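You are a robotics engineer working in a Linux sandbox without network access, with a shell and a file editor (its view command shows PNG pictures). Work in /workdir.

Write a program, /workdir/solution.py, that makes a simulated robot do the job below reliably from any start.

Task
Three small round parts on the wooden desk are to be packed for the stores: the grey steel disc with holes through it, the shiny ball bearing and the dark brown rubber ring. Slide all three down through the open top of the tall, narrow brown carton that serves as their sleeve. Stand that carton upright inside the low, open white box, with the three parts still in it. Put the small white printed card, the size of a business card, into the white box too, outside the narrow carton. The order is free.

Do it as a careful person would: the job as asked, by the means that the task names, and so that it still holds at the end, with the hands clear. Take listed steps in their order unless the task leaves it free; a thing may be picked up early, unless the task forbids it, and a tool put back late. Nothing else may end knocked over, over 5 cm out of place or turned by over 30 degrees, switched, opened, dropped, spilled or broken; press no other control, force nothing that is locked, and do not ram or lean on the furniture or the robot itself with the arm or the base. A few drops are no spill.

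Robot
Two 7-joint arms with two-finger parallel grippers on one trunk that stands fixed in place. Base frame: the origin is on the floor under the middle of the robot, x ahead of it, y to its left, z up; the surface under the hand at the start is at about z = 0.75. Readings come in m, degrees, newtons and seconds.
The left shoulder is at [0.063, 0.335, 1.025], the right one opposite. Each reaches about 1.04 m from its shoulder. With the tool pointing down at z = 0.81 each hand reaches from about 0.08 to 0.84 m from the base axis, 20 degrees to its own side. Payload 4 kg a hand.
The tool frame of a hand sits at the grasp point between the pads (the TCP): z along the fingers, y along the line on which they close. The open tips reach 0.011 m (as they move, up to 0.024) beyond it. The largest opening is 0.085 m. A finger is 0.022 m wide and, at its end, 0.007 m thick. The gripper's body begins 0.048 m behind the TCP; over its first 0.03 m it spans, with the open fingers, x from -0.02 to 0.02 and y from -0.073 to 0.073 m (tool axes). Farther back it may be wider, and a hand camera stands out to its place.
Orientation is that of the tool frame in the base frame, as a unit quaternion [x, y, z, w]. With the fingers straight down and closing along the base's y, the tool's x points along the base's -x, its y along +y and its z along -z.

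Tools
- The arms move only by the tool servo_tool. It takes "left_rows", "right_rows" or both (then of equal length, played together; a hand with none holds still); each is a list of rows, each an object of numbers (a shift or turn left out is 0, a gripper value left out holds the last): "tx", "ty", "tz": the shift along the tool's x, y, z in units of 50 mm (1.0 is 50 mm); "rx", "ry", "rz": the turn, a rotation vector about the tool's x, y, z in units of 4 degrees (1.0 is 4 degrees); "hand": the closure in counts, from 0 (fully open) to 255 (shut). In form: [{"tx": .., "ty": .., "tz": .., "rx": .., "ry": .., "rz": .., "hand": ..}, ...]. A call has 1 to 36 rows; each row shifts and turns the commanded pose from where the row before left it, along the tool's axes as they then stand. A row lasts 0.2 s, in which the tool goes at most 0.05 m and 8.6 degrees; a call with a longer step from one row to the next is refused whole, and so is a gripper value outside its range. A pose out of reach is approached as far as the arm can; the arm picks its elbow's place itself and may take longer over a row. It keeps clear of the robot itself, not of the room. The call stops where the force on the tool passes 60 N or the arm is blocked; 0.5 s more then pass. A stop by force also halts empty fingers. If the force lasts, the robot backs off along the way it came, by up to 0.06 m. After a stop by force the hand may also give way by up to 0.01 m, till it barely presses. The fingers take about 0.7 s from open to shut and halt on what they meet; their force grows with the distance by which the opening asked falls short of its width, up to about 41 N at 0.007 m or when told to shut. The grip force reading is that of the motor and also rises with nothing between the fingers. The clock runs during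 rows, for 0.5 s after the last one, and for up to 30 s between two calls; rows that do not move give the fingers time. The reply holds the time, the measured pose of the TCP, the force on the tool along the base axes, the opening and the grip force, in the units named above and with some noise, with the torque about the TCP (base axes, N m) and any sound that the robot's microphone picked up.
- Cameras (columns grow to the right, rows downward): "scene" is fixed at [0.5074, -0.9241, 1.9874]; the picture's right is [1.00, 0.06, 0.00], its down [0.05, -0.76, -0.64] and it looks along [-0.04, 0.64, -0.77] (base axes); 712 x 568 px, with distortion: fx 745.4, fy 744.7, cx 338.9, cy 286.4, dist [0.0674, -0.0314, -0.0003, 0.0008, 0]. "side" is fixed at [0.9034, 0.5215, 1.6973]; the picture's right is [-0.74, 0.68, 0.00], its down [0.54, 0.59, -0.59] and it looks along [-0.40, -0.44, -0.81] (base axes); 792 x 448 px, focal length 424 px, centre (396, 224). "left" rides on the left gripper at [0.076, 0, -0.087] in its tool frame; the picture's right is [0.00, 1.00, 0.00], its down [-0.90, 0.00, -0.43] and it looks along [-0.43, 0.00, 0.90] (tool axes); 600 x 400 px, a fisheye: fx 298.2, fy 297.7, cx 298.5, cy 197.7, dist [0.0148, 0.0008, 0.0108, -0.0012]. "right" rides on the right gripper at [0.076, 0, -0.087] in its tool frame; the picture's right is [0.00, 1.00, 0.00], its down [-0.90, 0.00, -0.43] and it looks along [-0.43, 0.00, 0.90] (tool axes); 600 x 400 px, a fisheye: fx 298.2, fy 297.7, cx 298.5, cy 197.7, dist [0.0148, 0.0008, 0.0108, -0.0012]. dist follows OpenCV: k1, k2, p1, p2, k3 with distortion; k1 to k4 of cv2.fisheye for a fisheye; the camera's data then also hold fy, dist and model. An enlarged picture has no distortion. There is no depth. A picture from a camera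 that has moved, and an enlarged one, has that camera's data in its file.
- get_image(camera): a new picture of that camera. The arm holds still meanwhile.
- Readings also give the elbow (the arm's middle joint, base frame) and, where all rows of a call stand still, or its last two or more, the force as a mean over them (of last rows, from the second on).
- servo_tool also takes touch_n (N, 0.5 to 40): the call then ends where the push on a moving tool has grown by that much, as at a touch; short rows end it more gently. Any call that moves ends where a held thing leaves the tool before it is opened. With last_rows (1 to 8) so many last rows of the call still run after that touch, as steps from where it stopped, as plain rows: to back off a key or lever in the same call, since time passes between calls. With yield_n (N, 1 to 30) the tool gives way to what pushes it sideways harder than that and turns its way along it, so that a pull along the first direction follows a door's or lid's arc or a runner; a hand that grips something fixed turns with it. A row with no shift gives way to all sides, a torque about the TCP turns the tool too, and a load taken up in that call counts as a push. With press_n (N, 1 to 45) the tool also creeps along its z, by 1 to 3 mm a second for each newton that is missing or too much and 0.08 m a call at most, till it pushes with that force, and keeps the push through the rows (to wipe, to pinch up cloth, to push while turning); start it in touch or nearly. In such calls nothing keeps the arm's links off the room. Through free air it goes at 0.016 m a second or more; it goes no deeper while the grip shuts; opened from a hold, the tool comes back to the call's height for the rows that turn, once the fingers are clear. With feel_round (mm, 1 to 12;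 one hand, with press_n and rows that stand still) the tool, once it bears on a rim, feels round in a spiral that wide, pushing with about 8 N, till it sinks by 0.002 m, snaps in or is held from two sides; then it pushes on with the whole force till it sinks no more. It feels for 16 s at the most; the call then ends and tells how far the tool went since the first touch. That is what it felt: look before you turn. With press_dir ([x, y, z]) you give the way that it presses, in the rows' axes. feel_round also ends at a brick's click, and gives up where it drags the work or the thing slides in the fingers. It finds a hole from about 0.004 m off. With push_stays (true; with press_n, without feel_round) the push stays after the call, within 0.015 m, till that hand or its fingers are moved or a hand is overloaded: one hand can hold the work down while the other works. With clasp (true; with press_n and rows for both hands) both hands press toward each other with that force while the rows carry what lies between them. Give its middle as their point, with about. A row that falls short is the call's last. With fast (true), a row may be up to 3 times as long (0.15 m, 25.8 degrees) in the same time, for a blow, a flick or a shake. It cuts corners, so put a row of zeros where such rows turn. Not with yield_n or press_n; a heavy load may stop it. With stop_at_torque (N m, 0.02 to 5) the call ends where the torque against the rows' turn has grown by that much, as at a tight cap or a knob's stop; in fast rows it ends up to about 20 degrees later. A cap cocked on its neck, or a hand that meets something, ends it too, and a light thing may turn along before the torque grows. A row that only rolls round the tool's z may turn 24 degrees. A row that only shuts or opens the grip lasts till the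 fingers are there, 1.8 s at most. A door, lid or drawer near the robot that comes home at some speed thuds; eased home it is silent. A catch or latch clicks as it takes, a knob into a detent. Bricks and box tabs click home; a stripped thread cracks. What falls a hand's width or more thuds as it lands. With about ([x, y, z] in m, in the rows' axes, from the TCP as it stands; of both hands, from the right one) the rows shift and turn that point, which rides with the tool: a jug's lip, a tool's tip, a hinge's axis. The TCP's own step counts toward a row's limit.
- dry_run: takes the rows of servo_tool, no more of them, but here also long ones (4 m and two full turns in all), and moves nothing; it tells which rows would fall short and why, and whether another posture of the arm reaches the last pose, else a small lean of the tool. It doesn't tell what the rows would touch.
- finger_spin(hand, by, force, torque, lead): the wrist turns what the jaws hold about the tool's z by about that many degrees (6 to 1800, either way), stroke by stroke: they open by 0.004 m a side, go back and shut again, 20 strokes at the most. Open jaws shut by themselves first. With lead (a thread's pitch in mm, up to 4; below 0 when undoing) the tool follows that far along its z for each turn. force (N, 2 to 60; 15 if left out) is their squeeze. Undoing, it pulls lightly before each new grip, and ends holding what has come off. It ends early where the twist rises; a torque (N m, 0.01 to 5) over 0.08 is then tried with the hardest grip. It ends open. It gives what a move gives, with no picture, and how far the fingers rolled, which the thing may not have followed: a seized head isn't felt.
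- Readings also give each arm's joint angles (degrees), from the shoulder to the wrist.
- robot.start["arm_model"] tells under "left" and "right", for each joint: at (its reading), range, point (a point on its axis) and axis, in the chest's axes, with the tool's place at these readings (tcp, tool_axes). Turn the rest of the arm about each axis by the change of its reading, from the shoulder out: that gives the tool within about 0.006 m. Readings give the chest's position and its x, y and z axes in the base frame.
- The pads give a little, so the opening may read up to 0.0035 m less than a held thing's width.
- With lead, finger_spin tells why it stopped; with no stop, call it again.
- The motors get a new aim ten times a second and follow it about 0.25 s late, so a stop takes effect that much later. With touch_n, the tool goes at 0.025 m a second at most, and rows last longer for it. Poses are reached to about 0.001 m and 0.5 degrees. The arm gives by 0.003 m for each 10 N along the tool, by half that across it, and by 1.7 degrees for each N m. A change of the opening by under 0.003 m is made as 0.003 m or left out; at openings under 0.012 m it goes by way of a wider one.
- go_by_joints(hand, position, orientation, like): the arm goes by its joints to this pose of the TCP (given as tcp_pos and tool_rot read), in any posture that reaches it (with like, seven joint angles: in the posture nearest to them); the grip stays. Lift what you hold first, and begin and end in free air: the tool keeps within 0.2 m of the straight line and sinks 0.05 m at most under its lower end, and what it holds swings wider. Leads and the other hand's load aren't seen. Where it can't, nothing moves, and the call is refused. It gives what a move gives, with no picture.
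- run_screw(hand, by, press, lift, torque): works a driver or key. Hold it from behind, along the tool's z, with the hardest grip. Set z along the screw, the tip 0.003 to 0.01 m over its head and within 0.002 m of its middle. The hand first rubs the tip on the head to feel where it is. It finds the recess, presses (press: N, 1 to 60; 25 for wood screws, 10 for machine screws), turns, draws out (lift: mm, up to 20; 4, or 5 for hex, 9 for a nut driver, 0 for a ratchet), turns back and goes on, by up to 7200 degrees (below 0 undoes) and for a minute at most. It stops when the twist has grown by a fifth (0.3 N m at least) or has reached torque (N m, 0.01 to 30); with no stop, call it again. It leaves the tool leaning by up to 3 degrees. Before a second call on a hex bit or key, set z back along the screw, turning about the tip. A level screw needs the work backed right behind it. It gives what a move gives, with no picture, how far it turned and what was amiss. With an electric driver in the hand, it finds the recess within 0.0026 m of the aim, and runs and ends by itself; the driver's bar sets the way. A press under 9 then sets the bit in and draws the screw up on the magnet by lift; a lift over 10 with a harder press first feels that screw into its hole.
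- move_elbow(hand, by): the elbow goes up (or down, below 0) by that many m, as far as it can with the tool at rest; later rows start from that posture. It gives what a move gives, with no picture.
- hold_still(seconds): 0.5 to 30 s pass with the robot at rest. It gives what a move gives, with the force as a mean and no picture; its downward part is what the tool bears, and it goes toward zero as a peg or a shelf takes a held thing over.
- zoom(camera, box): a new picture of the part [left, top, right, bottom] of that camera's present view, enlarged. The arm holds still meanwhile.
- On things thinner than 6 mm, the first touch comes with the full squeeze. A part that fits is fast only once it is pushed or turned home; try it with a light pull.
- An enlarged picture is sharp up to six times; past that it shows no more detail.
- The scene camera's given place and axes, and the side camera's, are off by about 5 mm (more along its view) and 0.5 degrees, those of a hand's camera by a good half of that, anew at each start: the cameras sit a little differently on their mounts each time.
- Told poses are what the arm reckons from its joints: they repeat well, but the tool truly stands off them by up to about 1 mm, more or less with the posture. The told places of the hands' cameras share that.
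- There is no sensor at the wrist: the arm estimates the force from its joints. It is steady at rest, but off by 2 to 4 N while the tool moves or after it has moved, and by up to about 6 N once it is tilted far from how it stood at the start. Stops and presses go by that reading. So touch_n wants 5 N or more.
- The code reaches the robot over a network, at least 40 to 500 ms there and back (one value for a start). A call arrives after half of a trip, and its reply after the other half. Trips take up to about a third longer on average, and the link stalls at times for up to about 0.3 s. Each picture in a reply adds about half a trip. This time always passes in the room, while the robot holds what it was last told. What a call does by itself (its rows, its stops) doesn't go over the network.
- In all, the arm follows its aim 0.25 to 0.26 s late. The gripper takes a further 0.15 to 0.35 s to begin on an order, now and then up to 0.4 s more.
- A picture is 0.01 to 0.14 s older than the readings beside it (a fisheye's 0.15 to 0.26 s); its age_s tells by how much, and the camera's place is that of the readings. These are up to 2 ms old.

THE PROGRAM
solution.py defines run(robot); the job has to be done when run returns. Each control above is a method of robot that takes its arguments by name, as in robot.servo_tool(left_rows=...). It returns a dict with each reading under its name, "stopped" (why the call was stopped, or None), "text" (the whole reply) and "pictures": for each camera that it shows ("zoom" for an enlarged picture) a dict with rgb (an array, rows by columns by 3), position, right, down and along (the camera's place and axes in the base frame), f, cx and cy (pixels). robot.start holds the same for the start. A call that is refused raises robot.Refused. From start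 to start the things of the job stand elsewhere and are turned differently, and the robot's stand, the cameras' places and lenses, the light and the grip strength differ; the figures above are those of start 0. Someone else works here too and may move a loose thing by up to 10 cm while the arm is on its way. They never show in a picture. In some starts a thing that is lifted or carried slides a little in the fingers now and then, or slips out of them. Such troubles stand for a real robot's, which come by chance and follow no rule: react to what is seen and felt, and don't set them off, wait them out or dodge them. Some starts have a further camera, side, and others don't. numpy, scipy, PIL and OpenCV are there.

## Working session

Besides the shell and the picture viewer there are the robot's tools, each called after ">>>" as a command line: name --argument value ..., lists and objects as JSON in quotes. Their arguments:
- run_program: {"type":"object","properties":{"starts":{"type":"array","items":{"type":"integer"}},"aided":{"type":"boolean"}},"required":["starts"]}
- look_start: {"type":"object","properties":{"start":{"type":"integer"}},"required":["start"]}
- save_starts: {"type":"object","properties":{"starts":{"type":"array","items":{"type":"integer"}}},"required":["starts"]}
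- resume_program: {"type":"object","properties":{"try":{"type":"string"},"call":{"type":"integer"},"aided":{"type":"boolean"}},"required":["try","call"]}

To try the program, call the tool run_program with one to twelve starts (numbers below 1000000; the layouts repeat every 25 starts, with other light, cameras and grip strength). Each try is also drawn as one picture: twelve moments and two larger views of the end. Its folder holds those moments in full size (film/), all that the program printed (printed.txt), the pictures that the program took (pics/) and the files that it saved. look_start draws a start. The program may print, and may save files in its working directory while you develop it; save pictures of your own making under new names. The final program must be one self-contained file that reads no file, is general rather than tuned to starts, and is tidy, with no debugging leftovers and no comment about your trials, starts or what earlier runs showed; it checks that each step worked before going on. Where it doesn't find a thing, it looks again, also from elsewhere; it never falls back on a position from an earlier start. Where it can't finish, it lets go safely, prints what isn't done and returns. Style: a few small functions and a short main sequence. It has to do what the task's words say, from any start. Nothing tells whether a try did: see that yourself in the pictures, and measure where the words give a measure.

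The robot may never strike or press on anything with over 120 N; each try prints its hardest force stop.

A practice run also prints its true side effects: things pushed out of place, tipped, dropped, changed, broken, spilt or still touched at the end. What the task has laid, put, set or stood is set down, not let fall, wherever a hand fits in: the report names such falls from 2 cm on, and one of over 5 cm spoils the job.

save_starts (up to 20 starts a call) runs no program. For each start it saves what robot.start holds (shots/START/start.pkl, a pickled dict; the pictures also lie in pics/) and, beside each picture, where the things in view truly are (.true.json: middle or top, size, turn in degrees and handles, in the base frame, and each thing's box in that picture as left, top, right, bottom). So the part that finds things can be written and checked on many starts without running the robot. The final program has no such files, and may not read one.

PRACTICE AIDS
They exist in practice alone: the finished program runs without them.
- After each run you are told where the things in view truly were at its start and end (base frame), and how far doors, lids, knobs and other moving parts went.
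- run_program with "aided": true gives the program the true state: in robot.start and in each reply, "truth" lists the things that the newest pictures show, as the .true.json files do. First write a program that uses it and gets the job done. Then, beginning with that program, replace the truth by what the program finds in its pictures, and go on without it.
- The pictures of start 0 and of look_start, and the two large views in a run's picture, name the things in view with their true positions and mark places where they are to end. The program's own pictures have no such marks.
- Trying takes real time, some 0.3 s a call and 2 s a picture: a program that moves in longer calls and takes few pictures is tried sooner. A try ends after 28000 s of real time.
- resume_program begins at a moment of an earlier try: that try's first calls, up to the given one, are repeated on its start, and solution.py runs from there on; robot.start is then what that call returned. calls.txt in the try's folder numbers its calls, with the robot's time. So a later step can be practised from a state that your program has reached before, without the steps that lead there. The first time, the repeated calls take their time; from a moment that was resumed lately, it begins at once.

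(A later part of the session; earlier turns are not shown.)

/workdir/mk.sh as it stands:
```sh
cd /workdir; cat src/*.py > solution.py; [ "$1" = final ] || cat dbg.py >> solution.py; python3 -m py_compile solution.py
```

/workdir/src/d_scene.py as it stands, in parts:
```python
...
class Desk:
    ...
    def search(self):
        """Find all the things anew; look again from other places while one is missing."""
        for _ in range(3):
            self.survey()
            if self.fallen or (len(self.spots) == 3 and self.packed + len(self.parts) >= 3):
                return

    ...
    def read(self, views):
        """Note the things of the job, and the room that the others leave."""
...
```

>>> run_program --starts '[3011,236,227,233,245,232,237,241,242,248,229,231]' --aided true

```text
start 3011: the program ran to its end; ended at 1809 s after 916 calls; force stops 0; side effects: none; picture: runs/037_start3011/film.png
truly, at the start (base frame, m): threading die middle [0.478, 0.031, 0.757], turned 156.0 degrees; narrow carton middle [0.492, -0.102, 0.835], turned 93.0 degrees; ball bearing middle [0.623, 0.105, 0.756], turned -33.0 degrees; oil seal middle [0.588, 0.015, 0.754], turned -12.0 degrees; small white box top [0.578, -0.253, 0.754], turned 121.0 degrees; supplier card middle [0.794, 0.168, 0.75], turned 3.0 degrees; small white box middle [0.578, -0.253, 0.785], turned 121.0 degrees
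truly, at the end (base frame, m): threading die middle [0.562, -0.276, 0.805], turned -14.0 degrees; narrow carton middle [0.547, -0.27, 0.839], turned 30.0 degrees; ball bearing middle [0.538, -0.262, 0.777], turned -60.0 degrees; oil seal middle [0.543, -0.283, 0.812], turned 108.0 degrees; small white box top [0.578, -0.253, 0.754], turned 121.0 degrees; supplier card middle [0.606, -0.228, 0.754], turned -148.0 degrees; small white box middle [0.578, -0.253, 0.785], turned 121.0 degrees
truly, parts that move: far pedestal top drawer slides from 0 (shut) to 400 (open) mm: 20 at the start, 20 to 20 on the way, 20 at the end; desk chair seat turns from -170 (shut) to 170 (open) degrees: -0 at the start, -0 to -0 on the way, -0 at the end
Looking again: the card is not in the right hand
Looking again: the card is not in the right hand
Looking again: the card is not in the right hand
Looking again: the card is not in the left hand
Done.

start 236: the program ran to its end; ended at 591 s after 256 calls; force stops 0; side effects: none; picture: runs/037_start236/film.png
truly, at the start (base frame, m): threading die middle [0.478, 0.031, 0.757], turned 156.0 degrees; narrow carton middle [0.492, -0.102, 0.835], turned 93.0 degrees; ball bearing middle [0.623, 0.105, 0.756], turned -33.0 degrees; oil seal middle [0.588, 0.015, 0.754], turned -12.0 degrees; small white box top [0.578, -0.253, 0.754], turned 121.0 degrees; supplier card middle [0.794, 0.168, 0.75], turned 3.0 degrees; small white box middle [0.578, -0.253, 0.785], turned 121.0 degrees
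truly, at the end (base frame, m): threading die middle [0.537, -0.251, 0.777], turned 29.0 degrees; narrow carton middle [0.55, -0.27, 0.839], turned 32.0 degrees; ball bearing middle [0.554, -0.278, 0.764], turned 99.0 degrees; oil seal middle [0.55, -0.281, 0.789], turned 58.0 degrees; small white box top [0.578, -0.253, 0.754], turned 121.0 degrees; supplier card middle [0.603, -0.228, 0.754], turned 31.0 degrees; small white box middle [0.578, -0.253, 0.785], turned 121.0 degrees
truly, parts that move: far pedestal top drawer slides from 0 (shut) to 400 (open) mm: 20 at the start, 20 to 20 on the way, 20 at the end; desk chair seat turns from -170 (shut) to 170 (open) degrees: -0 at the start, -0 to -0 on the way, -0 at the end
Done.

start 227: the program ran to its end; ended at 564 s after 279 calls; force stops 0; side effects: none; picture: runs/037_start227/film.png
truly, at the start (base frame, m): threading die middle [0.57, 0.042, 0.757], turned 99.0 degrees; narrow carton middle [0.494, 0.173, 0.835], turned 85.0 degrees; ball bearing middle [0.48, 0.091, 0.756], turned -72.0 degrees; oil seal middle [0.637, -0.227, 0.754], turned -62.0 degrees; small white box top [0.494, -0.193, 0.754], turned 32.0 degrees; supplier card middle [0.765, 0.22, 0.75], turned 4.0 degrees; small white box middle [0.494, -0.193, 0.785], turned 32.0 degrees
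truly, at the end (base frame, m): threading die middle [0.464, -0.171, 0.776], turned 29.0 degrees; narrow carton middle [0.474, -0.163, 0.839], turned -59.0 degrees; ball bearing middle [0.483, -0.176, 0.777], turned 31.0 degrees; oil seal middle [0.481, -0.155, 0.81], turned 37.0 degrees; small white box top [0.494, -0.193, 0.754], turned 32.0 degrees; supplier card middle [0.51, -0.232, 0.754], turned -57.0 degrees; small white box middle [0.494, -0.193, 0.785], turned 32.0 degrees
truly, parts that move: far pedestal top drawer slides from 0 (shut) to 400 (open) mm: 20 at the start, 20 to 20 on the way, 20 at the end; desk chair seat turns from -170 (shut) to 170 (open) degrees: -0 at the start, -0 to -0 on the way, -0 at the end
Done.

start 233: the program ran to its end; ended at 576 s after 291 calls; force stops 0; side effects: none; picture: runs/037_start233/film.png
truly, at the start (base frame, m): threading die middle [0.611, 0.264, 0.757], turned 140.0 degrees; narrow carton middle [0.395, 0.179, 0.835], turned 72.0 degrees; ball bearing middle [0.401, 0.039, 0.756], turned 135.0 degrees; oil seal middle [0.627, 0.143, 0.754], turned 106.0 degrees; small white box top [0.573, -0.053, 0.754], turned -40.0 degrees; supplier card middle [0.677, 0.344, 0.75], turned 16.0 degrees; small white box middle [0.573, -0.053, 0.785], turned -40.0 degrees
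truly, at the end (base frame, m): threading die middle [0.552, -0.065, 0.776], turned 133.0 degrees; narrow carton middle [0.55, -0.076, 0.839], turned 49.0 degrees; ball bearing middle [0.564, -0.089, 0.778], turned -148.0 degrees; oil seal middle [0.543, -0.08, 0.814], turned 113.0 degrees; small white box top [0.573, -0.053, 0.754], turned -40.0 degrees; supplier card middle [0.589, -0.021, 0.754], turned 50.0 degrees; small white box middle [0.573, -0.053, 0.785], turned -40.0 degrees
truly, parts that move: far pedestal top drawer slides from 0 (shut) to 400 (open) mm: 20 at the start, 20 to 20 on the way, 20 at the end; desk chair seat turns from -170 (shut) to 170 (open) degrees: -0 at the start, -0 to -0 on the way, -0 at the end
Done.

start 245: the program ran to its end; ended at 489 s after 264 calls; force stops 0; side effects: none; picture: runs/037_start245/film.png
truly, at the start (base frame, m): threading die middle [0.463, 0.003, 0.757], turned 128.0 degrees; narrow carton middle [0.567, -0.072, 0.835], turned -163.0 degrees; ball bearing middle [0.702, -0.174, 0.756], turned 12.0 degrees; oil seal middle [0.58, 0.048, 0.754], turned -158.0 degrees; small white box top [0.574, -0.362, 0.754], turned -44.0 degrees; supplier card middle [0.672, 0.143, 0.75], turned 14.0 degrees; small white box middle [0.574, -0.362, 0.785], turned -44.0 degrees
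truly, at the end (base frame, m): threading die middle [0.543, -0.394, 0.777], turned 134.0 degrees; narrow carton middle [0.551, -0.385, 0.839], turned -134.0 degrees; ball bearing middle [0.553, -0.367, 0.777], turned -43.0 degrees; oil seal middle [0.545, -0.379, 0.802], turned 90.0 degrees; small white box top [0.574, -0.362, 0.754], turned -44.0 degrees; supplier card middle [0.596, -0.331, 0.754], turned 46.0 degrees; small white box middle [0.574, -0.362, 0.785], turned -44.0 degrees
truly, parts that move: far pedestal top drawer slides from 0 (shut) to 400 (open) mm: 20 at the start, 20 to 20 on the way, 20 at the end; desk chair seat turns from -170 (shut) to 170 (open) degrees: -0 at the start, -0 to -0 on the way, -0 at the end
Done.

start 232: the program ran to its end; ended at 574 s after 265 calls; force stops 0; side effects: none; picture: runs/037_start232/film.png
truly, at the start (base frame, m): threading die middle [0.432, -0.003, 0.757], turned 96.0 degrees; narrow carton middle [0.704, -0.058, 0.835], turned -83.0 degrees; ball bearing middle [0.511, 0.133, 0.756], turned -21.0 degrees; oil seal middle [0.673, -0.175, 0.754], turned -21.0 degrees; small white box top [0.493, -0.172, 0.754], turned 176.0 degrees; supplier card middle [0.67, 0.304, 0.75], turned 17.0 degrees; small white box middle [0.493, -0.172, 0.785], turned 176.0 degrees
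truly, at the end (base frame, m): threading die middle [0.504, -0.216, 0.776], turned 171.0 degrees; narrow carton middle [0.493, -0.205, 0.839], turned -95.0 degrees; ball bearing middle [0.494, -0.191, 0.778], turned -5.0 degrees; oil seal middle [0.483, -0.212, 0.811], turned 29.0 degrees; small white box top [0.493, -0.172, 0.754], turned 176.0 degrees; supplier card middle [0.493, -0.139, 0.754], turned 86.0 degrees; small white box middle [0.493, -0.172, 0.785], turned 176.0 degrees
truly, parts that move: far pedestal top drawer slides from 0 (shut) to 400 (open) mm: 20 at the start, 20 to 20 on the way, 20 at the end; desk chair seat turns from -170 (shut) to 170 (open) degrees: -0 at the start, -0 to -0 on the way, -0 at the end; far pedestal middle drawer slides from 0 (shut) to 400 (open) mm: 0 at the start, 0 to 0 on the way, 0 at the end
Done.

start 237: the program ran to its end; ended at 531 s after 262 calls; force stops 0; side effects: none; picture: runs/037_start237/film.png
truly, at the start (base frame, m): threading die middle [0.417, 0.162, 0.757], turned 127.0 degrees; narrow carton middle [0.542, 0.225, 0.835], turned 177.0 degrees; ball bearing middle [0.555, -0.098, 0.756], turned 73.0 degrees; oil seal middle [0.677, -0.04, 0.754], turned -85.0 degrees; small white box top [0.521, -0.26, 0.754], turned -155.0 degrees; supplier card middle [0.707, 0.289, 0.75], turned 8.0 degrees; small white box middle [0.521, -0.26, 0.785], turned -155.0 degrees
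truly, at the end (base frame, m): threading die middle [0.494, -0.233, 0.803], turned 140.0 degrees; narrow carton middle [0.506, -0.23, 0.839], turned 116.0 degrees; ball bearing middle [0.517, -0.23, 0.779], turned -103.0 degrees; oil seal middle [0.516, -0.224, 0.818], turned -17.0 degrees; small white box top [0.521, -0.26, 0.754], turned -155.0 degrees; supplier card middle [0.528, -0.294, 0.754], turned -64.0 degrees; small white box middle [0.521, -0.26, 0.785], turned -155.0 degrees
truly, parts that move: desk chair seat turns from -170 (shut) to 170 (open) degrees: -0 at the start, -0 to -0 on the way, -0 at the end; far pedestal top drawer slides from 0 (shut) to 400 (open) mm: 20 at the start, 20 to 20 on the way, 20 at the end
Done.

start 241: the program ran to its end; ended at 579 s after 284 calls; force stops 0; side effects: none; picture: runs/037_start241/film.png
truly, at the start (base frame, m): threading die middle [0.471, 0.126, 0.757], turned 40.0 degrees; narrow carton middle [0.633, 0.056, 0.835], turned 76.0 degrees; ball bearing middle [0.56, -0.04, 0.756], turned 164.0 degrees; oil seal middle [0.586, -0.262, 0.754], turned 43.0 degrees; small white box top [0.432, -0.129, 0.754], turned -176.0 degrees; supplier card middle [0.743, 0.236, 0.75], turned 6.0 degrees; small white box middle [0.432, -0.129, 0.785], turned -176.0 degrees
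truly, at the end (base frame, m): threading die middle [0.435, -0.147, 0.777], turned 3.0 degrees; narrow carton middle [0.435, -0.16, 0.839], turned 94.0 degrees; ball bearing middle [0.446, -0.165, 0.778], turned 0.0 degrees; oil seal middle [0.423, -0.157, 0.812], turned 14.0 degrees; small white box top [0.432, -0.129, 0.754], turned -176.0 degrees; supplier card middle [0.423, -0.089, 0.754], turned 94.0 degrees; small white box middle [0.432, -0.129, 0.785], turned -176.0 degrees
truly, parts that move: far pedestal top drawer slides from 0 (shut) to 400 (open) mm: 20 at the start, 20 to 20 on the way, 20 at the end; desk chair seat turns from -170 (shut) to 170 (open) degrees: -0 at the start, -0 to -0 on the way, -0 at the end
Done.

start 242: the program ran to its end; ended at 661 s after 312 calls; force stops 0; side effects: none; picture: runs/037_start242/film.png
truly, at the start (base frame, m): threading die middle [0.628, 0.099, 0.757], turned 71.0 degrees; narrow carton middle [0.779, 0.057, 0.835], turned -10.0 degrees; ball bearing middle [0.462, 0.127, 0.756], turned -171.0 degrees; oil seal middle [0.737, 0.14, 0.754], turned 174.0 degrees; small white box top [0.58, -0.133, 0.754], turned -142.0 degrees; supplier card middle [0.75, 0.269, 0.75], turned 15.0 degrees; small white box middle [0.58, -0.133, 0.785], turned -142.0 degrees
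truly, at the end (base frame, m): threading die middle [0.553, -0.093, 0.776], turned 36.0 degrees; narrow carton middle [0.558, -0.105, 0.839], turned -53.0 degrees; ball bearing middle [0.557, -0.109, 0.778], turned 34.0 degrees; oil seal middle [0.558, -0.105, 0.809], turned -11.0 degrees; small white box top [0.58, -0.134, 0.754], turned -142.0 degrees; supplier card middle [0.597, -0.167, 0.754], turned -53.0 degrees; small white box middle [0.58, -0.134, 0.785], turned -142.0 degrees
truly, parts that move: far pedestal top drawer slides from 0 (shut) to 400 (open) mm: 20 at the start, 20 to 20 on the way, 20 at the end; desk chair seat turns from -170 (shut) to 170 (open) degrees: -0 at the start, -0 to -0 on the way, -0 at the end
Looking again: the carton is not in the left hand
Done.

start 248: the program ran to its end; ended at 552 s after 278 calls; force stops 0; side effects: none; picture: runs/037_start248/film.png
truly, at the start (base frame, m): threading die middle [0.488, 0.02, 0.757], turned -88.0 degrees; narrow carton middle [0.651, 0.156, 0.835], turned -167.0 degrees; ball bearing middle [0.488, 0.137, 0.756], turned 63.0 degrees; oil seal middle [0.766, 0.082, 0.754], turned 83.0 degrees; small white box top [0.512, -0.088, 0.754], turned 84.0 degrees; supplier card middle [0.74, 0.274, 0.75], turned 11.0 degrees; small white box middle [0.512, -0.088, 0.785], turned 84.0 degrees
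truly, at the end (base frame, m): threading die middle [0.464, -0.095, 0.776], turned 84.0 degrees; narrow carton middle [0.479, -0.085, 0.839], turned 174.0 degrees; ball bearing middle [0.484, -0.074, 0.777], turned -58.0 degrees; oil seal middle [0.484, -0.094, 0.813], turned -138.0 degrees; small white box top [0.512, -0.088, 0.754], turned 84.0 degrees; supplier card middle [0.544, -0.098, 0.754], turned -6.0 degrees; small white box middle [0.512, -0.088, 0.785], turned 84.0 degrees
truly, parts that move: far pedestal top drawer slides from 0 (shut) to 400 (open) mm: 20 at the start, 20 to 20 on the way, 20 at the end; desk chair seat turns from -170 (shut) to 170 (open) degrees: -0 at the start, -0 to -0 on the way, -0 at the end
Done.

start 229: the program ran to its end; ended at 554 s after 293 calls; force stops 0; side effects: none; picture: runs/037_start229/film.png
truly, at the start (base frame, m): threading die middle [0.644, 0.199, 0.757], turned -35.0 degrees; narrow carton middle [0.662, -0.068, 0.835], turned 176.0 degrees; ball bearing middle [0.432, 0.079, 0.756], turned 1.0 degrees; oil seal middle [0.497, -0.111, 0.754], turned -70.0 degrees; small white box top [0.632, -0.331, 0.754], turned 105.0 degrees; supplier card middle [0.725, 0.288, 0.75], turned 11.0 degrees; small white box middle [0.632, -0.331, 0.785], turned 105.0 degrees
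truly, at the end (base frame, m): threading die middle [0.585, -0.332, 0.777], turned -75.0 degrees; narrow carton middle [0.602, -0.34, 0.839], turned -165.0 degrees; ball bearing middle [0.61, -0.349, 0.778], turned -18.0 degrees; oil seal middle [0.605, -0.332, 0.813], turned -111.0 degrees; small white box top [0.632, -0.331, 0.754], turned 105.0 degrees; supplier card middle [0.664, -0.313, 0.754], turned 16.0 degrees; small white box middle [0.632, -0.331, 0.785], turned 105.0 degrees
truly, parts that move: far pedestal top drawer slides from 0 (shut) to 400 (open) mm: 20 at the start, 20 to 20 on the way, 20 at the end; desk chair seat turns from -170 (shut) to 170 (open) degrees: -0 at the start, -0 to -0 on the way, -0 at the end
Done.

start 231: the program ran to its end; ended at 546 s after 281 calls; force stops 0; side effects: none; picture: runs/037_start231/film.png
truly, at the start (base frame, m): threading die middle [0.674, -0.001, 0.757], turned 174.0 degrees; narrow carton middle [0.476, 0.035, 0.835], turned 61.0 degrees; ball bearing middle [0.784, -0.104, 0.756], turned 102.0 degrees; oil seal middle [0.553, -0.046, 0.754], turned 160.0 degrees; small white box top [0.565, -0.233, 0.754], turned 161.0 degrees; supplier card middle [0.78, 0.271, 0.75], turned 10.0 degrees; small white box middle [0.565, -0.233, 0.785], turned 161.0 degrees
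truly, at the end (base frame, m): threading die middle [0.564, -0.254, 0.776], turned -19.0 degrees; narrow carton middle [0.555, -0.263, 0.839], turned 70.0 degrees; ball bearing middle [0.549, -0.277, 0.777], turned 160.0 degrees; oil seal middle [0.565, -0.261, 0.803], turned 168.0 degrees; small white box top [0.565, -0.233, 0.754], turned 161.0 degrees; supplier card middle [0.573, -0.198, 0.754], turned 71.0 degrees; small white box middle [0.565, -0.233, 0.785], turned 161.0 degrees
truly, parts that move: far pedestal top drawer slides from 0 (shut) to 400 (open) mm: 20 at the start, 20 to 20 on the way, 20 at the end; desk chair seat turns from -170 (shut) to 170 (open) degrees: -0 at the start, -0 to -0 on the way, -0 at the end
Done.
```

```bash
cd /workdir && grep -h "FIND near" runs/037_start3011/log.txt; grep -B7 -A1 "SETBACK" runs/037_start3011/log.txt | cut -c1-190; echo; grep -B16 -A3 "SETBACK" runs/037_start242/log.txt | cut -c1-190; grep -c "> slide_card" runs/037_start3011/log.txt; grep "> shift" runs/037_start3011/log.txt
```

```text
[41 82s] FIND near part 1 [   0.623    0.106 -150.564]err ring [-0.   0.8]
[65 127s] FIND near part 1 
[71 138s] FIND near part 1 [  0.479   0.032 179.972]err  die [0.8 1. ]
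[101 202s] FIND near part 1 [  0.588   0.014 179.963]err seal [-0.  -1.4]
[207 414s] LOWWAY card 0.204
[208 415s]    . servo right 1 [0.6624, 0.1824, 0.954] f [1.8, 1.7, -0.5] w 0.0008 15.5 q [ 40  48  -1  60   2  37 -92] 
[208 415s]       TRUTH supplier card [0.671, 0.2, 0.928] yaw 40.0 tilt 55  in right tool [-8.   0.2 31.6]
[209 418s]    . servo right 15 [0.6157, -0.1459, 0.954] f [1.8, 2.9, -1.0] w 0.0 18.0 q [ -4  26 -22 106  -8  16 -62] thud
[209 418s] HEARD thud
[209 418s] STOPPED stopped in row 12 (right hand): the held thing left the tool; the commanded pose is now the measured one
[209 418s]       TRUTH supplier card [0.677, -0.038, 0.75] yaw -144.0 tilt 180 
[209 418s] SETBACK the card is not in the right hand
[210 420s]    . servo left 8 [0.5937, 0.3003, 1.1196] f [-0.1, -0.4, -2.3] w 0.0248 0.1 q [-72  52 -65 114 -78  42   1] 
--
[365 751s] LOWWAY card 0.204
[366 752s]    . servo right 1 [0.6571, 0.186, 0.9533] f [0.4, 0.9, -0.7] w 0.0008 15.6 q [  47   49    3   58   14   41 -118] 
[366 752s]       TRUTH supplier card [0.67, 0.201, 0.927] yaw -154.0 tilt 125  in right tool [-8.1  0.3 31.9]
[367 756s]    . servo right 15 [0.6073, -0.1905, 0.9534] f [1.5, 1.4, 0.3] w 0.0 18.3 q [-18  26 -34 109   6  15 -74] thud
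[367 756s] HEARD thud
[367 756s] STOPPED stopped in row 14 (right hand): the held thing left the tool; the commanded pose is now the measured one
[367 756s]       TRUTH supplier card [0.67, -0.094, 0.75] yaw 28.0 tilt 0 
[367 756s] SETBACK the card is not in the right hand
[368 758s]    . servo left 8 [0.6216, 0.3155, 1.1209] f [1.6, 0.0, -1.0] w 0.0248 0.1 q [-58  52 -47  91 -62  67 -18] 
--
[549 1121s] > lay_card
[549 1121s] LOWWAY card 0.207
[550 1122s]    . servo right 2 [0.6074, 0.1848, 0.9567] f [1.8, 1.1, -1.2] w 0.0008 15.8 q [  49   44    2   67   20   38 -126] 
[550 1122s]       TRUTH supplier card [0.621, 0.199, 0.93] yaw 26.0 tilt 55  in right tool [-7.2  0.2 32.4]
[551 1125s]    . servo right 14 [0.6076, -0.2294, 0.9566] f [2.7, 1.1, 0.2] w 0.0 17.8 q [-18  27 -31 101   5  29 -69] thud
[551 1125s] HEARD thud
[551 1125s] STOPPED stopped in row 14 (right hand): the held thing left the tool; the commanded pose is now the measured one
[551 1125s] SETBACK the card is not in the right hand
[552 1127s]    . servo left 8 [0.5717, 0.3164, 1.1197] f [-1.1, 0.2, -1.5] w 0.0248 0.1 q [-64  48 -48 100 -63  68 -15] 
--
[710 1438s] > hand_over
[710 1438s] LOWWAY card 0.143
[711 1440s]    . servo left 3 [0.585, 0.4223, 0.8924] f [1.4, -1.0, -0.7] w 0.0008 16.2 q [-66  81 -44  80 -40  72  45] 
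[711 1440s]       TRUTH supplier card [0.597, 0.374, 0.892] yaw -156.0 tilt 180  in left tool [-8.6 -0.5 49. ]
[712 1441s]    . servo left 10 [0.6145, 0.3473, 0.892] f [1.0, -0.4, -0.3] w 0.0 18.4 q [-59  79 -43  86 -50  64  29] thud
[712 1441s] HEARD thud
[712 1441s] STOPPED stopped in row 5 (left hand): the held thing left the tool; the commanded pose is now the measured one
[712 1441s] SETBACK the card is not in the left hand
[713 1443s]    . servo left 8 [0.6141, 0.347, 1.1203] f [0.4, 0.1, -0.8] w 0.0 18.6 q [-62  54 -50  88 -57  69   9] 

[202 463s]    . go_by left 0 [0.7544, 0.0644, 1.1205] f [3.4, 0.4, -2.1] w 0.0248 0.1 q [ 27  42  10  39  -2  70 -10] 
[203 465s]    . servo left 1 [0.7539, 0.0648, 1.1203] f [2.7, -0.3, -0.2] w 0.0853 0.0 q [ 27  42  10  39  -2  70 -10] 
[204 467s]    . servo left 4 [0.7763, 0.0551, 1.0082] f [3.0, -0.9, 0.4] w 0.0853 0.1 q [ 28  46  11  51  -3  53 -10] 
[206 468s] FIND carton 1 [  0.777   0.056 169.575] 0.95 err rton [-0.2 -0.5] 0.6
[207 470s]    . servo left 4 [0.7766, 0.0563, 0.9571] f [1.7, 0.3, 0.2] w 0.0853 0.1 q [ 28  48  11  58  -3  46 -11] 
[208 474s]    . servo left 13 [0.7771, 0.0553, 0.9068] f [1.4, 1.1, 1.2] w 0.0853 0.1 q [ 29  51  11  62  -3  39 -12] 
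[209 475s]    . servo left 1 [0.7771, 0.0554, 0.9069] f [1.4, 1.0, 1.2] w 0.0772 0.1 q [ 29  51  11  62  -3  39 -12] 
[210 476s]    . servo left 1 [0.7771, 0.0553, 0.907] f [1.5, 1.1, 1.2] w 0.0732 0.1 q [ 29  51  11  62  -3  39 -12] 
[211 478s]    . servo left 1 [0.7771, 0.0554, 0.9069] f [1.7, 0.9, 1.4] w 0.0704 1.7 q [ 29  51  11  62  -3  39 -12] 
[212 480s]    . servo left 1 [0.7769, 0.0555, 0.9073] f [1.6, 1.3, 1.2] w 0.0698 8.4 q [ 29  51  11  62  -3  39 -12] 
[213 481s]    . servo left 9 [0.7765, 0.0561, 0.9665] f [3.0, -0.7, -1.1] w 0.0663 0.1 q [ 28  48  11  56  -3  47 -11] 
[213 481s] STOPPED stopped in row 5 (left hand): the held thing left the tool; the commanded pose is now the measured one
[213 481s]       TRUTH threading die [0.771, 0.059, 0.772] yaw 77.0 tilt 90 
[213 481s]       TRUTH narrow carton [0.782, 0.053, 0.835] yaw -11.0 tilt 0 
[213 481s]       TRUTH ball bearing [0.784, 0.047, 0.774] yaw 75.0 tilt 90 
[213 481s]       TRUTH oil seal [0.783, 0.053, 0.805] yaw 30.0 tilt 33 
[213 481s] SETBACK the carton is not in the left hand
[214 484s]    . servo left 6 [0.754, 0.0655, 1.1194] f [2.3, 0.6, 0.3] w 0.0663 0.1 q [ 27  42  11  39  -2  70 -10] 
[214 484s] > survey
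[215 488s]    . go_by left 0 [0.3496, 0.65, 1.1504] f [0.3, 0.6, -1.3] w 0.0663 0.1 q [-50   9   0  78  -4  83  21] 
23
```

```bash
cd /workdir && bash mk.sh final && cp solution.py final_v4.py && rm -rf src_v4 && cp -r src src_v4 && grep -n "truth\|open(\|pickle\|_p(" solution.py; wc -l solution.py; tail -22 solution.py
```

```text
1359 solution.py
    for arm in desk.arms:
        with suppress(Setback, arm.robot.Refused):
            if arm.load:
                set_down(desk, arm)
            arm.rise()


def run(robot):
    desk = Desk(robot)
    for desk.setbacks in range(ROUNDS):
        try:
            desk.search()
            steps = open_steps(desk)
            if not steps:
                break
            for step in steps:
                step(desk)
        except (Setback, robot.Refused) as trouble:
            print("Looking again:", trouble)
            clear_hands(desk)
    clear_hands(desk)
    print("Not done: " + "; ".join(undone(desk)) if undone(desk) else "Done.")
```

>>> run_program --starts '[4000,4001,4002,4003,4004,4005,4006,4007,4008,4009,4010,4011]'

```text
start 4000: the program ran to its end; ended at 525 s after 278 calls; force stops 0; side effects: none; picture: runs/038_start4000/film.png
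truly, at the start (base frame, m): threading die middle [0.407, 0.264, 0.757], turned -137.0 degrees; narrow carton middle [0.61, 0.223, 0.835], turned -179.0 degrees; ball bearing middle [0.589, -0.038, 0.756], turned -138.0 degrees; oil seal middle [0.465, 0.139, 0.754], turned -143.0 degrees; small white box top [0.611, -0.322, 0.754], turned -116.0 degrees; supplier card middle [0.695, 0.33, 0.75], turned 9.0 degrees; small white box middle [0.611, -0.322, 0.785], turned -116.0 degrees
truly, at the end (base frame, m): threading die middle [0.566, -0.308, 0.777], turned 64.0 degrees; narrow carton middle [0.581, -0.309, 0.839], turned 154.0 degrees; ball bearing middle [0.587, -0.302, 0.777], turned 70.0 degrees; oil seal middle [0.585, -0.301, 0.806], turned 178.0 degrees; small white box top [0.611, -0.322, 0.754], turned -116.0 degrees; supplier card middle [0.639, -0.345, 0.754], turned -26.0 degrees; small white box middle [0.611, -0.322, 0.785], turned -116.0 degrees
truly, parts that move: desk chair seat turns from -170 (shut) to 170 (open) degrees: -0 at the start, -0 to -0 on the way, -0 at the end; far pedestal top drawer slides from 0 (shut) to 400 (open) mm: 20 at the start, 20 to 20 on the way, 20 at the end
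Done.

start 4001: the program ran to its end; ended at 682 s after 292 calls; force stops 0; side effects: none; picture: runs/038_start4001/film.png
truly, at the start (base frame, m): threading die middle [0.586, 0.064, 0.757], turned -35.0 degrees; narrow carton middle [0.723, 0.124, 0.835], turned 148.0 degrees; ball bearing middle [0.542, -0.017, 0.756], turned -112.0 degrees; oil seal middle [0.765, 0.044, 0.754], turned 172.0 degrees; small white box top [0.694, -0.107, 0.754], turned -122.0 degrees; supplier card middle [0.744, 0.322, 0.75], turned 13.0 degrees; small white box middle [0.694, -0.107, 0.785], turned -122.0 degrees
truly, at the end (base frame, m): threading die middle [0.672, -0.102, 0.777], turned -122.0 degrees; narrow carton middle [0.664, -0.089, 0.839], turned 148.0 degrees; ball bearing middle [0.645, -0.09, 0.777], turned 58.0 degrees; oil seal middle [0.672, -0.075, 0.807], turned -12.0 degrees; small white box top [0.695, -0.107, 0.754], turned -122.0 degrees; supplier card middle [0.722, -0.132, 0.754], turned -31.0 degrees; small white box middle [0.695, -0.107, 0.785], turned -122.0 degrees
truly, parts that move: desk chair seat turns from -170 (shut) to 170 (open) degrees: -0 at the start, -0 to -0 on the way, -0 at the end; far pedestal top drawer slides from 0 (shut) to 400 (open) mm: 20 at the start, 20 to 20 on the way, 20 at the end
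Done.

start 4002: the program ran to its end; ended at 642 s after 278 calls; force stops 0; side effects: none; picture: runs/038_start4002/film.png
truly, at the start (base frame, m): threading die middle [0.57, 0.042, 0.757], turned 99.0 degrees; narrow carton middle [0.494, 0.173, 0.835], turned 85.0 degrees; ball bearing middle [0.48, 0.091, 0.756], turned -72.0 degrees; oil seal middle [0.637, -0.227, 0.754], turned -62.0 degrees; small white box top [0.494, -0.193, 0.754], turned 32.0 degrees; supplier card middle [0.765, 0.22, 0.75], turned 4.0 degrees; small white box middle [0.494, -0.193, 0.785], turned 32.0 degrees
truly, at the end (base frame, m): threading die middle [0.487, -0.157, 0.776], turned 32.0 degrees; narrow carton middle [0.475, -0.161, 0.839], turned -58.0 degrees; ball bearing middle [0.471, -0.177, 0.806], turned -151.0 degrees; oil seal middle [0.463, -0.16, 0.809], turned 32.0 degrees; small white box top [0.494, -0.193, 0.754], turned 32.0 degrees; supplier card middle [0.504, -0.226, 0.754], turned -58.0 degrees; small white box middle [0.494, -0.193, 0.785], turned 32.0 degrees
truly, parts that move: far pedestal top drawer slides from 0 (shut) to 400 (open) mm: 20 at the start, 20 to 20 on the way, 20 at the end; desk chair seat turns from -170 (shut) to 170 (open) degrees: -0 at the start, -0 to -0 on the way, -0 at the end
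Done.

start 4003: the program ran to its end; ended at 541 s after 289 calls; force stops 0; side effects: none; picture: runs/038_start4003/film.png
truly, at the start (base frame, m): threading die middle [0.816, 0.118, 0.757], turned -179.0 degrees; narrow carton middle [0.753, 0.079, 0.835], turned -160.0 degrees; ball bearing middle [0.665, -0.024, 0.756], turned 18.0 degrees; oil seal middle [0.775, 0.203, 0.754], turned -172.0 degrees; small white box top [0.674, -0.212, 0.754], turned -103.0 degrees; supplier card middle [0.782, 0.286, 0.75], turned 14.0 degrees; small white box middle [0.674, -0.212, 0.785], turned -103.0 degrees
truly, at the end (base frame, m): threading die middle [0.641, -0.192, 0.808], turned 84.0 degrees; narrow carton middle [0.643, -0.204, 0.839], turned 167.0 degrees; ball bearing middle [0.637, -0.214, 0.778], turned -101.0 degrees; oil seal middle [0.641, -0.213, 0.831], turned 16.0 degrees; small white box top [0.674, -0.212, 0.754], turned -103.0 degrees; supplier card middle [0.706, -0.226, 0.754], turned -13.0 degrees; small white box middle [0.674, -0.212, 0.785], turned -103.0 degrees
truly, parts that move: desk chair seat turns from -170 (shut) to 170 (open) degrees: -0 at the start, -0 to -0 on the way, -0 at the end; far pedestal top drawer slides from 0 (shut) to 400 (open) mm: 20 at the start, 20 to 20 on the way, 20 at the end
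Done.

start 4004: the program ran to its end; ended at 567 s after 280 calls; force stops 0; side effects: none; picture: runs/038_start4004/film.png
truly, at the start (base frame, m): threading die middle [0.644, 0.199, 0.757], turned -35.0 degrees; narrow carton middle [0.662, -0.068, 0.835], turned 176.0 degrees; ball bearing middle [0.432, 0.079, 0.756], turned 1.0 degrees; oil seal middle [0.497, -0.111, 0.754], turned -70.0 degrees; small white box top [0.632, -0.331, 0.754], turned 105.0 degrees; supplier card middle [0.725, 0.288, 0.75], turned 11.0 degrees; small white box middle [0.632, -0.331, 0.785], turned 105.0 degrees
truly, at the end (base frame, m): threading die middle [0.59, -0.354, 0.776], turned -76.0 degrees; narrow carton middle [0.6, -0.338, 0.839], turned -166.0 degrees; ball bearing middle [0.615, -0.344, 0.778], turned 104.0 degrees; oil seal middle [0.597, -0.329, 0.801], turned -169.0 degrees; small white box top [0.632, -0.331, 0.754], turned 105.0 degrees; supplier card middle [0.665, -0.313, 0.754], turned 15.0 degrees; small white box middle [0.632, -0.331, 0.785], turned 105.0 degrees
truly, parts that move: far pedestal top drawer slides from 0 (shut) to 400 (open) mm: 20 at the start, 20 to 20 on the way, 20 at the end; desk chair seat turns from -170 (shut) to 170 (open) degrees: -0 at the start, -0 to -0 on the way, -0 at the end
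Done.

start 4005: the program ran to its end; ended at 508 s after 264 calls; force stops 0; side effects: none; picture: runs/038_start4005/film.png
truly, at the start (base frame, m): threading die middle [0.611, -0.206, 0.757], turned -133.0 degrees; narrow carton middle [0.718, -0.035, 0.835], turned -25.0 degrees; ball bearing middle [0.801, -0.1, 0.756], turned -159.0 degrees; oil seal middle [0.615, -0.065, 0.754], turned -75.0 degrees; small white box top [0.598, -0.346, 0.754], turned 154.0 degrees; supplier card middle [0.79, 0.09, 0.75], turned 5.0 degrees; small white box middle [0.598, -0.346, 0.785], turned 154.0 degrees
truly, at the end (base frame, m): threading die middle [0.593, -0.366, 0.776], turned 155.0 degrees; narrow carton middle [0.587, -0.379, 0.839], turned -115.0 degrees; ball bearing middle [0.578, -0.382, 0.777], turned 147.0 degrees; oil seal middle [0.597, -0.381, 0.815], turned -10.0 degrees; small white box top [0.598, -0.346, 0.754], turned 154.0 degrees; supplier card middle [0.606, -0.307, 0.754], turned 64.0 degrees; small white box middle [0.598, -0.346, 0.785], turned 154.0 degrees
truly, parts that move: desk chair seat turns from -170 (shut) to 170 (open) degrees: -0 at the start, -0 to -0 on the way, -0 at the end; far pedestal top drawer slides from 0 (shut) to 400 (open) mm: 20 at the start, 20 to 20 on the way, 20 at the end
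Done.

start 4006: the program ran to its end; ended at 577 s after 278 calls; force stops 0; side effects: none; picture: runs/038_start4006/film.png
truly, at the start (base frame, m): threading die middle [0.674, -0.001, 0.757], turned 174.0 degrees; narrow carton middle [0.476, 0.035, 0.835], turned 61.0 degrees; ball bearing middle [0.784, -0.104, 0.756], turned 102.0 degrees; oil seal middle [0.553, -0.046, 0.754], turned 160.0 degrees; small white box top [0.565, -0.233, 0.754], turned 161.0 degrees; supplier card middle [0.78, 0.271, 0.75], turned 10.0 degrees; small white box middle [0.565, -0.233, 0.785], turned 161.0 degrees
truly, at the end (base frame, m): threading die middle [0.563, -0.26, 0.776], turned -23.0 degrees; narrow carton middle [0.549, -0.262, 0.839], turned 71.0 degrees; ball bearing middle [0.555, -0.278, 0.778], turned 162.0 degrees; oil seal middle [0.538, -0.267, 0.808], turned 34.0 degrees; small white box top [0.565, -0.233, 0.754], turned 161.0 degrees; supplier card middle [0.578, -0.192, 0.754], turned 70.0 degrees; small white box middle [0.565, -0.233, 0.785], turned 161.0 degrees
truly, parts that move: far pedestal top drawer slides from 0 (shut) to 400 (open) mm: 20 at the start, 20 to 20 on the way, 20 at the end; desk chair seat turns from -170 (shut) to 170 (open) degrees: -0 at the start, -0 to -0 on the way, -0 at the end
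Done.

start 4007: the program ran to its end; ended at 713 s after 332 calls; force stops 0; side effects: none; picture: runs/038_start4007/film.png
truly, at the start (base frame, m): threading die middle [0.432, -0.003, 0.757], turned 96.0 degrees; narrow carton middle [0.704, -0.058, 0.835], turned -83.0 degrees; ball bearing middle [0.511, 0.133, 0.756], turned -21.0 degrees; oil seal middle [0.673, -0.175, 0.754], turned -21.0 degrees; small white box top [0.493, -0.172, 0.754], turned 176.0 degrees; supplier card middle [0.67, 0.304, 0.75], turned 17.0 degrees; small white box middle [0.493, -0.172, 0.785], turned 176.0 degrees
truly, at the end (base frame, m): threading die middle [0.49, -0.19, 0.777], turned -4.0 degrees; narrow carton middle [0.49, -0.204, 0.839], turned -94.0 degrees; ball bearing middle [0.488, -0.205, 0.777], turned -7.0 degrees; oil seal middle [0.487, -0.198, 0.817], turned -28.0 degrees; small white box top [0.493, -0.172, 0.754], turned 176.0 degrees; supplier card middle [0.491, -0.135, 0.754], turned 86.0 degrees; small white box middle [0.493, -0.172, 0.785], turned 176.0 degrees
truly, parts that move: far pedestal top drawer slides from 0 (shut) to 400 (open) mm: 20 at the start, 20 to 20 on the way, 20 at the end; desk chair seat turns from -170 (shut) to 170 (open) degrees: -0 at the start, -0 to -0 on the way, -0 at the end
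Looking again: the carton is not in the right hand
Done.

start 4008: the program ran to its end; ended at 579 s after 278 calls; force stops 0; side effects: none; picture: runs/038_start4008/film.png
truly, at the start (base frame, m): threading die middle [0.611, 0.264, 0.757], turned 140.0 degrees; narrow carton middle [0.395, 0.179, 0.835], turned 72.0 degrees; ball bearing middle [0.401, 0.039, 0.756], turned 135.0 degrees; oil seal middle [0.627, 0.143, 0.754], turned 106.0 degrees; small white box top [0.573, -0.053, 0.754], turned -40.0 degrees; supplier card middle [0.677, 0.344, 0.75], turned 16.0 degrees; small white box middle [0.573, -0.053, 0.785], turned -40.0 degrees
truly, at the end (base frame, m): threading die middle [0.562, -0.082, 0.776], turned 139.0 degrees; narrow carton middle [0.551, -0.077, 0.839], turned 49.0 degrees; ball bearing middle [0.537, -0.066, 0.778], turned -118.0 degrees; oil seal middle [0.552, -0.078, 0.805], turned -174.0 degrees; small white box top [0.573, -0.053, 0.754], turned -41.0 degrees; supplier card middle [0.591, -0.019, 0.754], turned 52.0 degrees; small white box middle [0.573, -0.053, 0.785], turned -41.0 degrees
truly, parts that move: far pedestal top drawer slides from 0 (shut) to 400 (open) mm: 20 at the start, 20 to 20 on the way, 20 at the end; desk chair seat turns from -170 (shut) to 170 (open) degrees: -0 at the start, -0 to -0 on the way, -0 at the end
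Done.

start 4009: the program ran to its end; ended at 768 s after 373 calls; force stops 0; side effects: none; picture: runs/038_start4009/film.png
truly, at the start (base frame, m): threading die middle [0.756, 0.03, 0.757], turned -125.0 degrees; narrow carton middle [0.677, -0.114, 0.835], turned -90.0 degrees; ball bearing middle [0.77, -0.103, 0.756], turned -56.0 degrees; oil seal middle [0.651, 0.194, 0.754], turned 169.0 degrees; small white box top [0.537, -0.135, 0.754], turned -162.0 degrees; supplier card middle [0.747, 0.276, 0.75], turned 15.0 degrees; small white box middle [0.537, -0.135, 0.785], turned -162.0 degrees
truly, at the end (base frame, m): threading die middle [0.548, -0.169, 0.765], turned 151.0 degrees; narrow carton middle [0.547, -0.167, 0.839], turned 108.0 degrees; ball bearing middle [0.536, -0.156, 0.791], turned 18.0 degrees; oil seal middle [0.559, -0.175, 0.794], turned -151.0 degrees; small white box top [0.537, -0.135, 0.754], turned -162.0 degrees; supplier card middle [0.518, -0.104, 0.754], turned 108.0 degrees; small white box middle [0.537, -0.135, 0.785], turned -162.0 degrees
truly, parts that move: far pedestal top drawer slides from 0 (shut) to 400 (open) mm: 20 at the start, 20 to 20 on the way, 20 at the end; desk chair seat turns from -170 (shut) to 170 (open) degrees: -0 at the start, -0 to -0 on the way, -0 at the end
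Looking again: the carton is not in the left hand
Done.

start 4010: the program ran to its end; ended at 1073 s after 589 calls; force stops 0; side effects: none; picture: runs/038_start4010/film.png
truly, at the start (base frame, m): threading die middle [0.453, -0.075, 0.757], turned -11.0 degrees; narrow carton middle [0.538, -0.038, 0.835], turned -147.0 degrees; ball bearing middle [0.484, -0.202, 0.756], turned -50.0 degrees; oil seal middle [0.764, 0.001, 0.754], turned 138.0 degrees; small white box top [0.77, -0.17, 0.754], turned -151.0 degrees; supplier card middle [0.754, 0.213, 0.75], turned 9.0 degrees; small white box middle [0.77, -0.17, 0.785], turned -151.0 degrees
truly, at the end (base frame, m): threading die middle [0.798, -0.193, 0.777], turned 104.0 degrees; narrow carton middle [0.785, -0.201, 0.839], turned 119.0 degrees; ball bearing middle [0.771, -0.199, 0.778], turned 28.0 degrees; oil seal middle [0.793, -0.196, 0.807], turned -19.0 degrees; small white box top [0.77, -0.17, 0.754], turned -151.0 degrees; supplier card middle [0.771, -0.132, 0.754], turned -151.0 degrees; small white box middle [0.77, -0.17, 0.785], turned -151.0 degrees; parts catalogue middle [1.038, -0.111, 0.791], turned -94.0 degrees
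truly, parts that move: desk chair seat turns from -170 (shut) to 170 (open) degrees: -0 at the start, -0 to -0 on the way, -0 at the end; far pedestal top drawer slides from 0 (shut) to 400 (open) mm: 20 at the start, 20 to 20 on the way, 20 at the end
Looking again: the card is not in the right hand
Looking again: the carton is not in the left hand
Done.

start 4011: the program ran to its end; ended at 653 s after 332 calls; force stops 0; side effects: none; picture: runs/038_start4011/film.png
truly, at the start (base frame, m): threading die middle [0.478, 0.031, 0.757], turned 156.0 degrees; narrow carton middle [0.492, -0.102, 0.835], turned 93.0 degrees; ball bearing middle [0.623, 0.105, 0.756], turned -33.0 degrees; oil seal middle [0.588, 0.015, 0.754], turned -12.0 degrees; small white box top [0.578, -0.253, 0.754], turned 121.0 degrees; supplier card middle [0.794, 0.168, 0.75], turned 3.0 degrees; small white box middle [0.578, -0.253, 0.785], turned 121.0 degrees
truly, at the end (base frame, m): threading die middle [0.556, -0.271, 0.778], turned -44.0 degrees; narrow carton middle [0.545, -0.269, 0.839], turned 31.0 degrees; ball bearing middle [0.541, -0.278, 0.778], turned 2.0 degrees; oil seal middle [0.533, -0.266, 0.811], turned -42.0 degrees; small white box top [0.578, -0.253, 0.754], turned 121.0 degrees; supplier card middle [0.605, -0.225, 0.754], turned 31.0 degrees; small white box middle [0.578, -0.253, 0.785], turned 121.0 degrees
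truly, parts that move: far pedestal top drawer slides from 0 (shut) to 400 (open) mm: 20 at the start, 20 to 20 on the way, 20 at the end; desk chair seat turns from -170 (shut) to 170 (open) degrees: -0 at the start, -0 to -0 on the way, -0 at the end
Looking again: the carton is not in the right hand
Done.
```

View /workdir/runs/038_start4010/film.png

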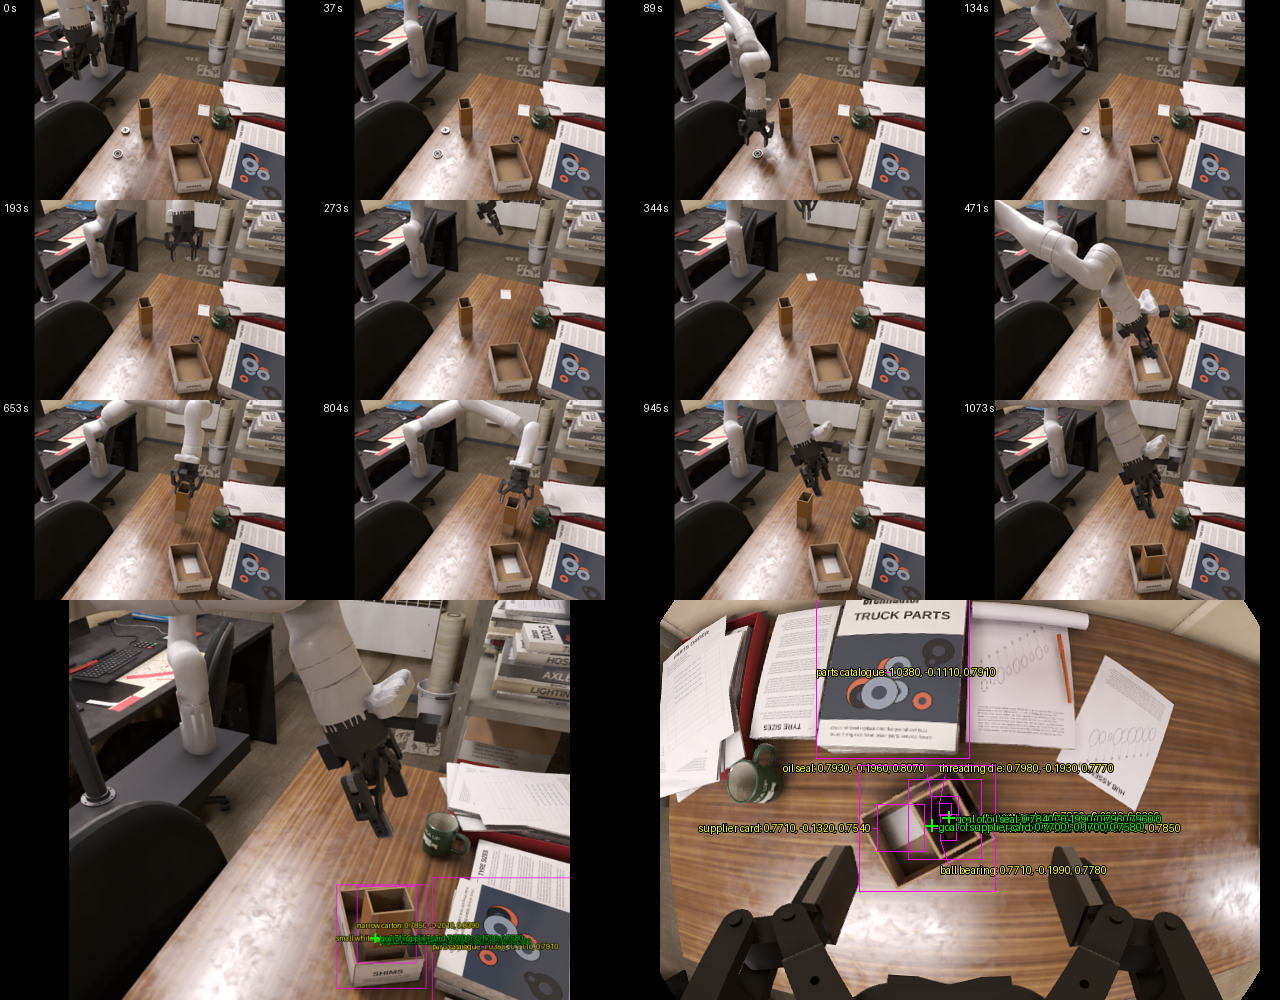

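```bash
cd /workdir && diff src/c_arm.py src_v2/c_arm.py; cat > t51.py <<'E'
import glob,re,numpy as np
R=[]
for f in sorted(glob.glob('runs/0[23]*/log.txt')):
    L=open(f).read().split('\n')
    for i,l in enumerate(L):
        if '> pick_carton' in l:
            g=None; z=[]; lost=False; inj=False; gs=[]
            for m in L[i+1:i+70]:
                if '> stand_carton' in m or '> survey' in m: break
                x=re.search(r'servo (\w+) (\d+) .* w (\S+) (\S+) q',m)
                if x and x.group(2)=='1' and float(x.group(4))>4.5 and float(x.group(3))>.04: g=(float(x.group(3)),float(x.group(4)))
                elif x and g: gs.append(float(x.group(4)))
                x=re.search(r'TRUTH narrow carton .*tilt (\d+)  in \w+ tool \[(.*)\]',m)
                if x: z.append(round(float(np.linalg.norm(np.array(x.group(2).split(),float)))))
                if 'left the tool' in m: lost=True
                if 'INJ' in m: inj=True
            if g and not inj: R.append((g[1],g[0],gs,z,lost,f[5:-8]))
for r in sorted(R)[:22]: print(r)
print(len(R),[r for r in R if r[4]],np.percentile([r[0] for r in R],[10,25,50,75,90,100]))
E
python3 t51.py
```

```text
(4.8, 0.0496, [5.3, 5.6], [], False, '032_start141')
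(5.0, 0.0497, [5.2, 4.8], [66, 72], False, '037_start227')
(5.0, 0.0697, [5.1, 5.4], [73, 73], False, '035_start221')
(5.1, 0.0696, [5.2, 4.9], [65, 64], False, '035_start209')
(5.2, 0.0496, [4.9, 5.1], [66, 66], False, '023_start83')
(5.2, 0.0696, [4.5, 4.6], [72, 72], False, '026_start109')
(5.2, 0.0696, [4.9, 4.8], [72, 72], False, '026_start109')
(5.3, 0.0698, [4.5, 5.2], [], False, '033_start151')
(5.4, 0.0499, [5.3, 5.3], [73, 73], False, '033_start153')
(5.6, 0.05, [5.5, 5.1], [73, 73], False, '032_start148')
(5.7, 0.0496, [4.9, 5.2], [73, 72], False, '033_start151')
(5.7, 0.0496, [5.6, 6.3], [72, 72], False, '030_start1019')
(5.9, 0.0695, [5.8, 6.0], [66, 75], False, '037_start237')
(6.0, 0.0495, [6.2, 5.5], [73, 73], False, '030_start1001')
(6.1, 0.0496, [6.0, 5.7], [73, 72], False, '026_start109')
(6.1, 0.05, [5.9, 6.3], [73, 73], False, '025_start109')
(6.2, 0.0496, [6.6, 6.5], [79, 80], False, '024_start96')
(6.2, 0.0497, [5.4, 5.6], [65, 65], False, '035_start222')
(6.2, 0.0497, [6.0, 6.2], [73, 73], False, '030_start1014')
(6.2, 0.0701, [5.5, 6.6], [], False, '033_start153')
(6.3, 0.0698, [6.0, 5.9], [65, 65], False, '024_start96')
(6.4, 0.0502, [7.1, 7.0], [66, 66], False, '028_start120')
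127 [(8.4, 0.0692, [8.7, 0.1, 0.1, 0.0], [101], True, '023_start84'), (8.1, 0.0499, [0.1, 0.0], [], True, '028_start118'), (8.4, 0.0698, [0.1, 0.1], [], True, '037_start242')] [ 5.96  6.85  8.5  10.1  11.78 15.7 ]
```

```bash
cd /workdir && bash mk.sh && python3 - <<'E'
import glob
for s in (4007,4009,4010,4011):
    L=[l.split() for l in open(f'runs/038_start{s}/calls.txt') if l[0].isdigit()]
    t=0;o=''
    for l in L:
        d=float(l[1])-t; t=float(l[1])
        o+= 'P' if l[3]=='get_image' else 'G' if l[3].startswith('go') else str(min(9,round(d)))
    print(s,o[200:])
E
```

```text
4007 G21P25122G3G221P3G121P23222122GG21P22P21P22P21PGG21P32P21P22P22PG121P3G121P232221341P37121P2GG11P22P21P22P22PGG11P22P21P21P21PG121P2
4009 P3G2341P2623G221P3G2341P3G221P3G2341P2323G221P3G2341P2223G221P3G2341P2123G221P3G2323111213G2231112141P25122G3G221P2GG221P231112241P37121P2GG11P22P21P21P21PGG11P22P21P22P21P
4010 1P21P21PGG21P22P21P22P22PG121P2G111P232111251P28121P2GG11P22P21P21P21PGG11P22P32P22P21PG121P2G121P232111237221P2G121P3GG111P231111224121P2G121P231211214221P2G121P231111215121P2G121P231111214221P2G121P231111214221P2G121P231111224221P2G121P232111224121P2GG121P232111214221P2GG121P23111122GG21P22P21P22P21PGG11P22P21P22P22PG121P2G111P232111231P27221P2GG11P22P21P22P21PGG11P21P21P22P21PG111P2
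4011 11P25122G3G221P3G121P232111221GG21P22P21P22P22PGG21P22P21P22P21PG122P3G111P231111231P36221P2GG11P22P21P22P21PGG11P22P21P22P22PG121P2
```

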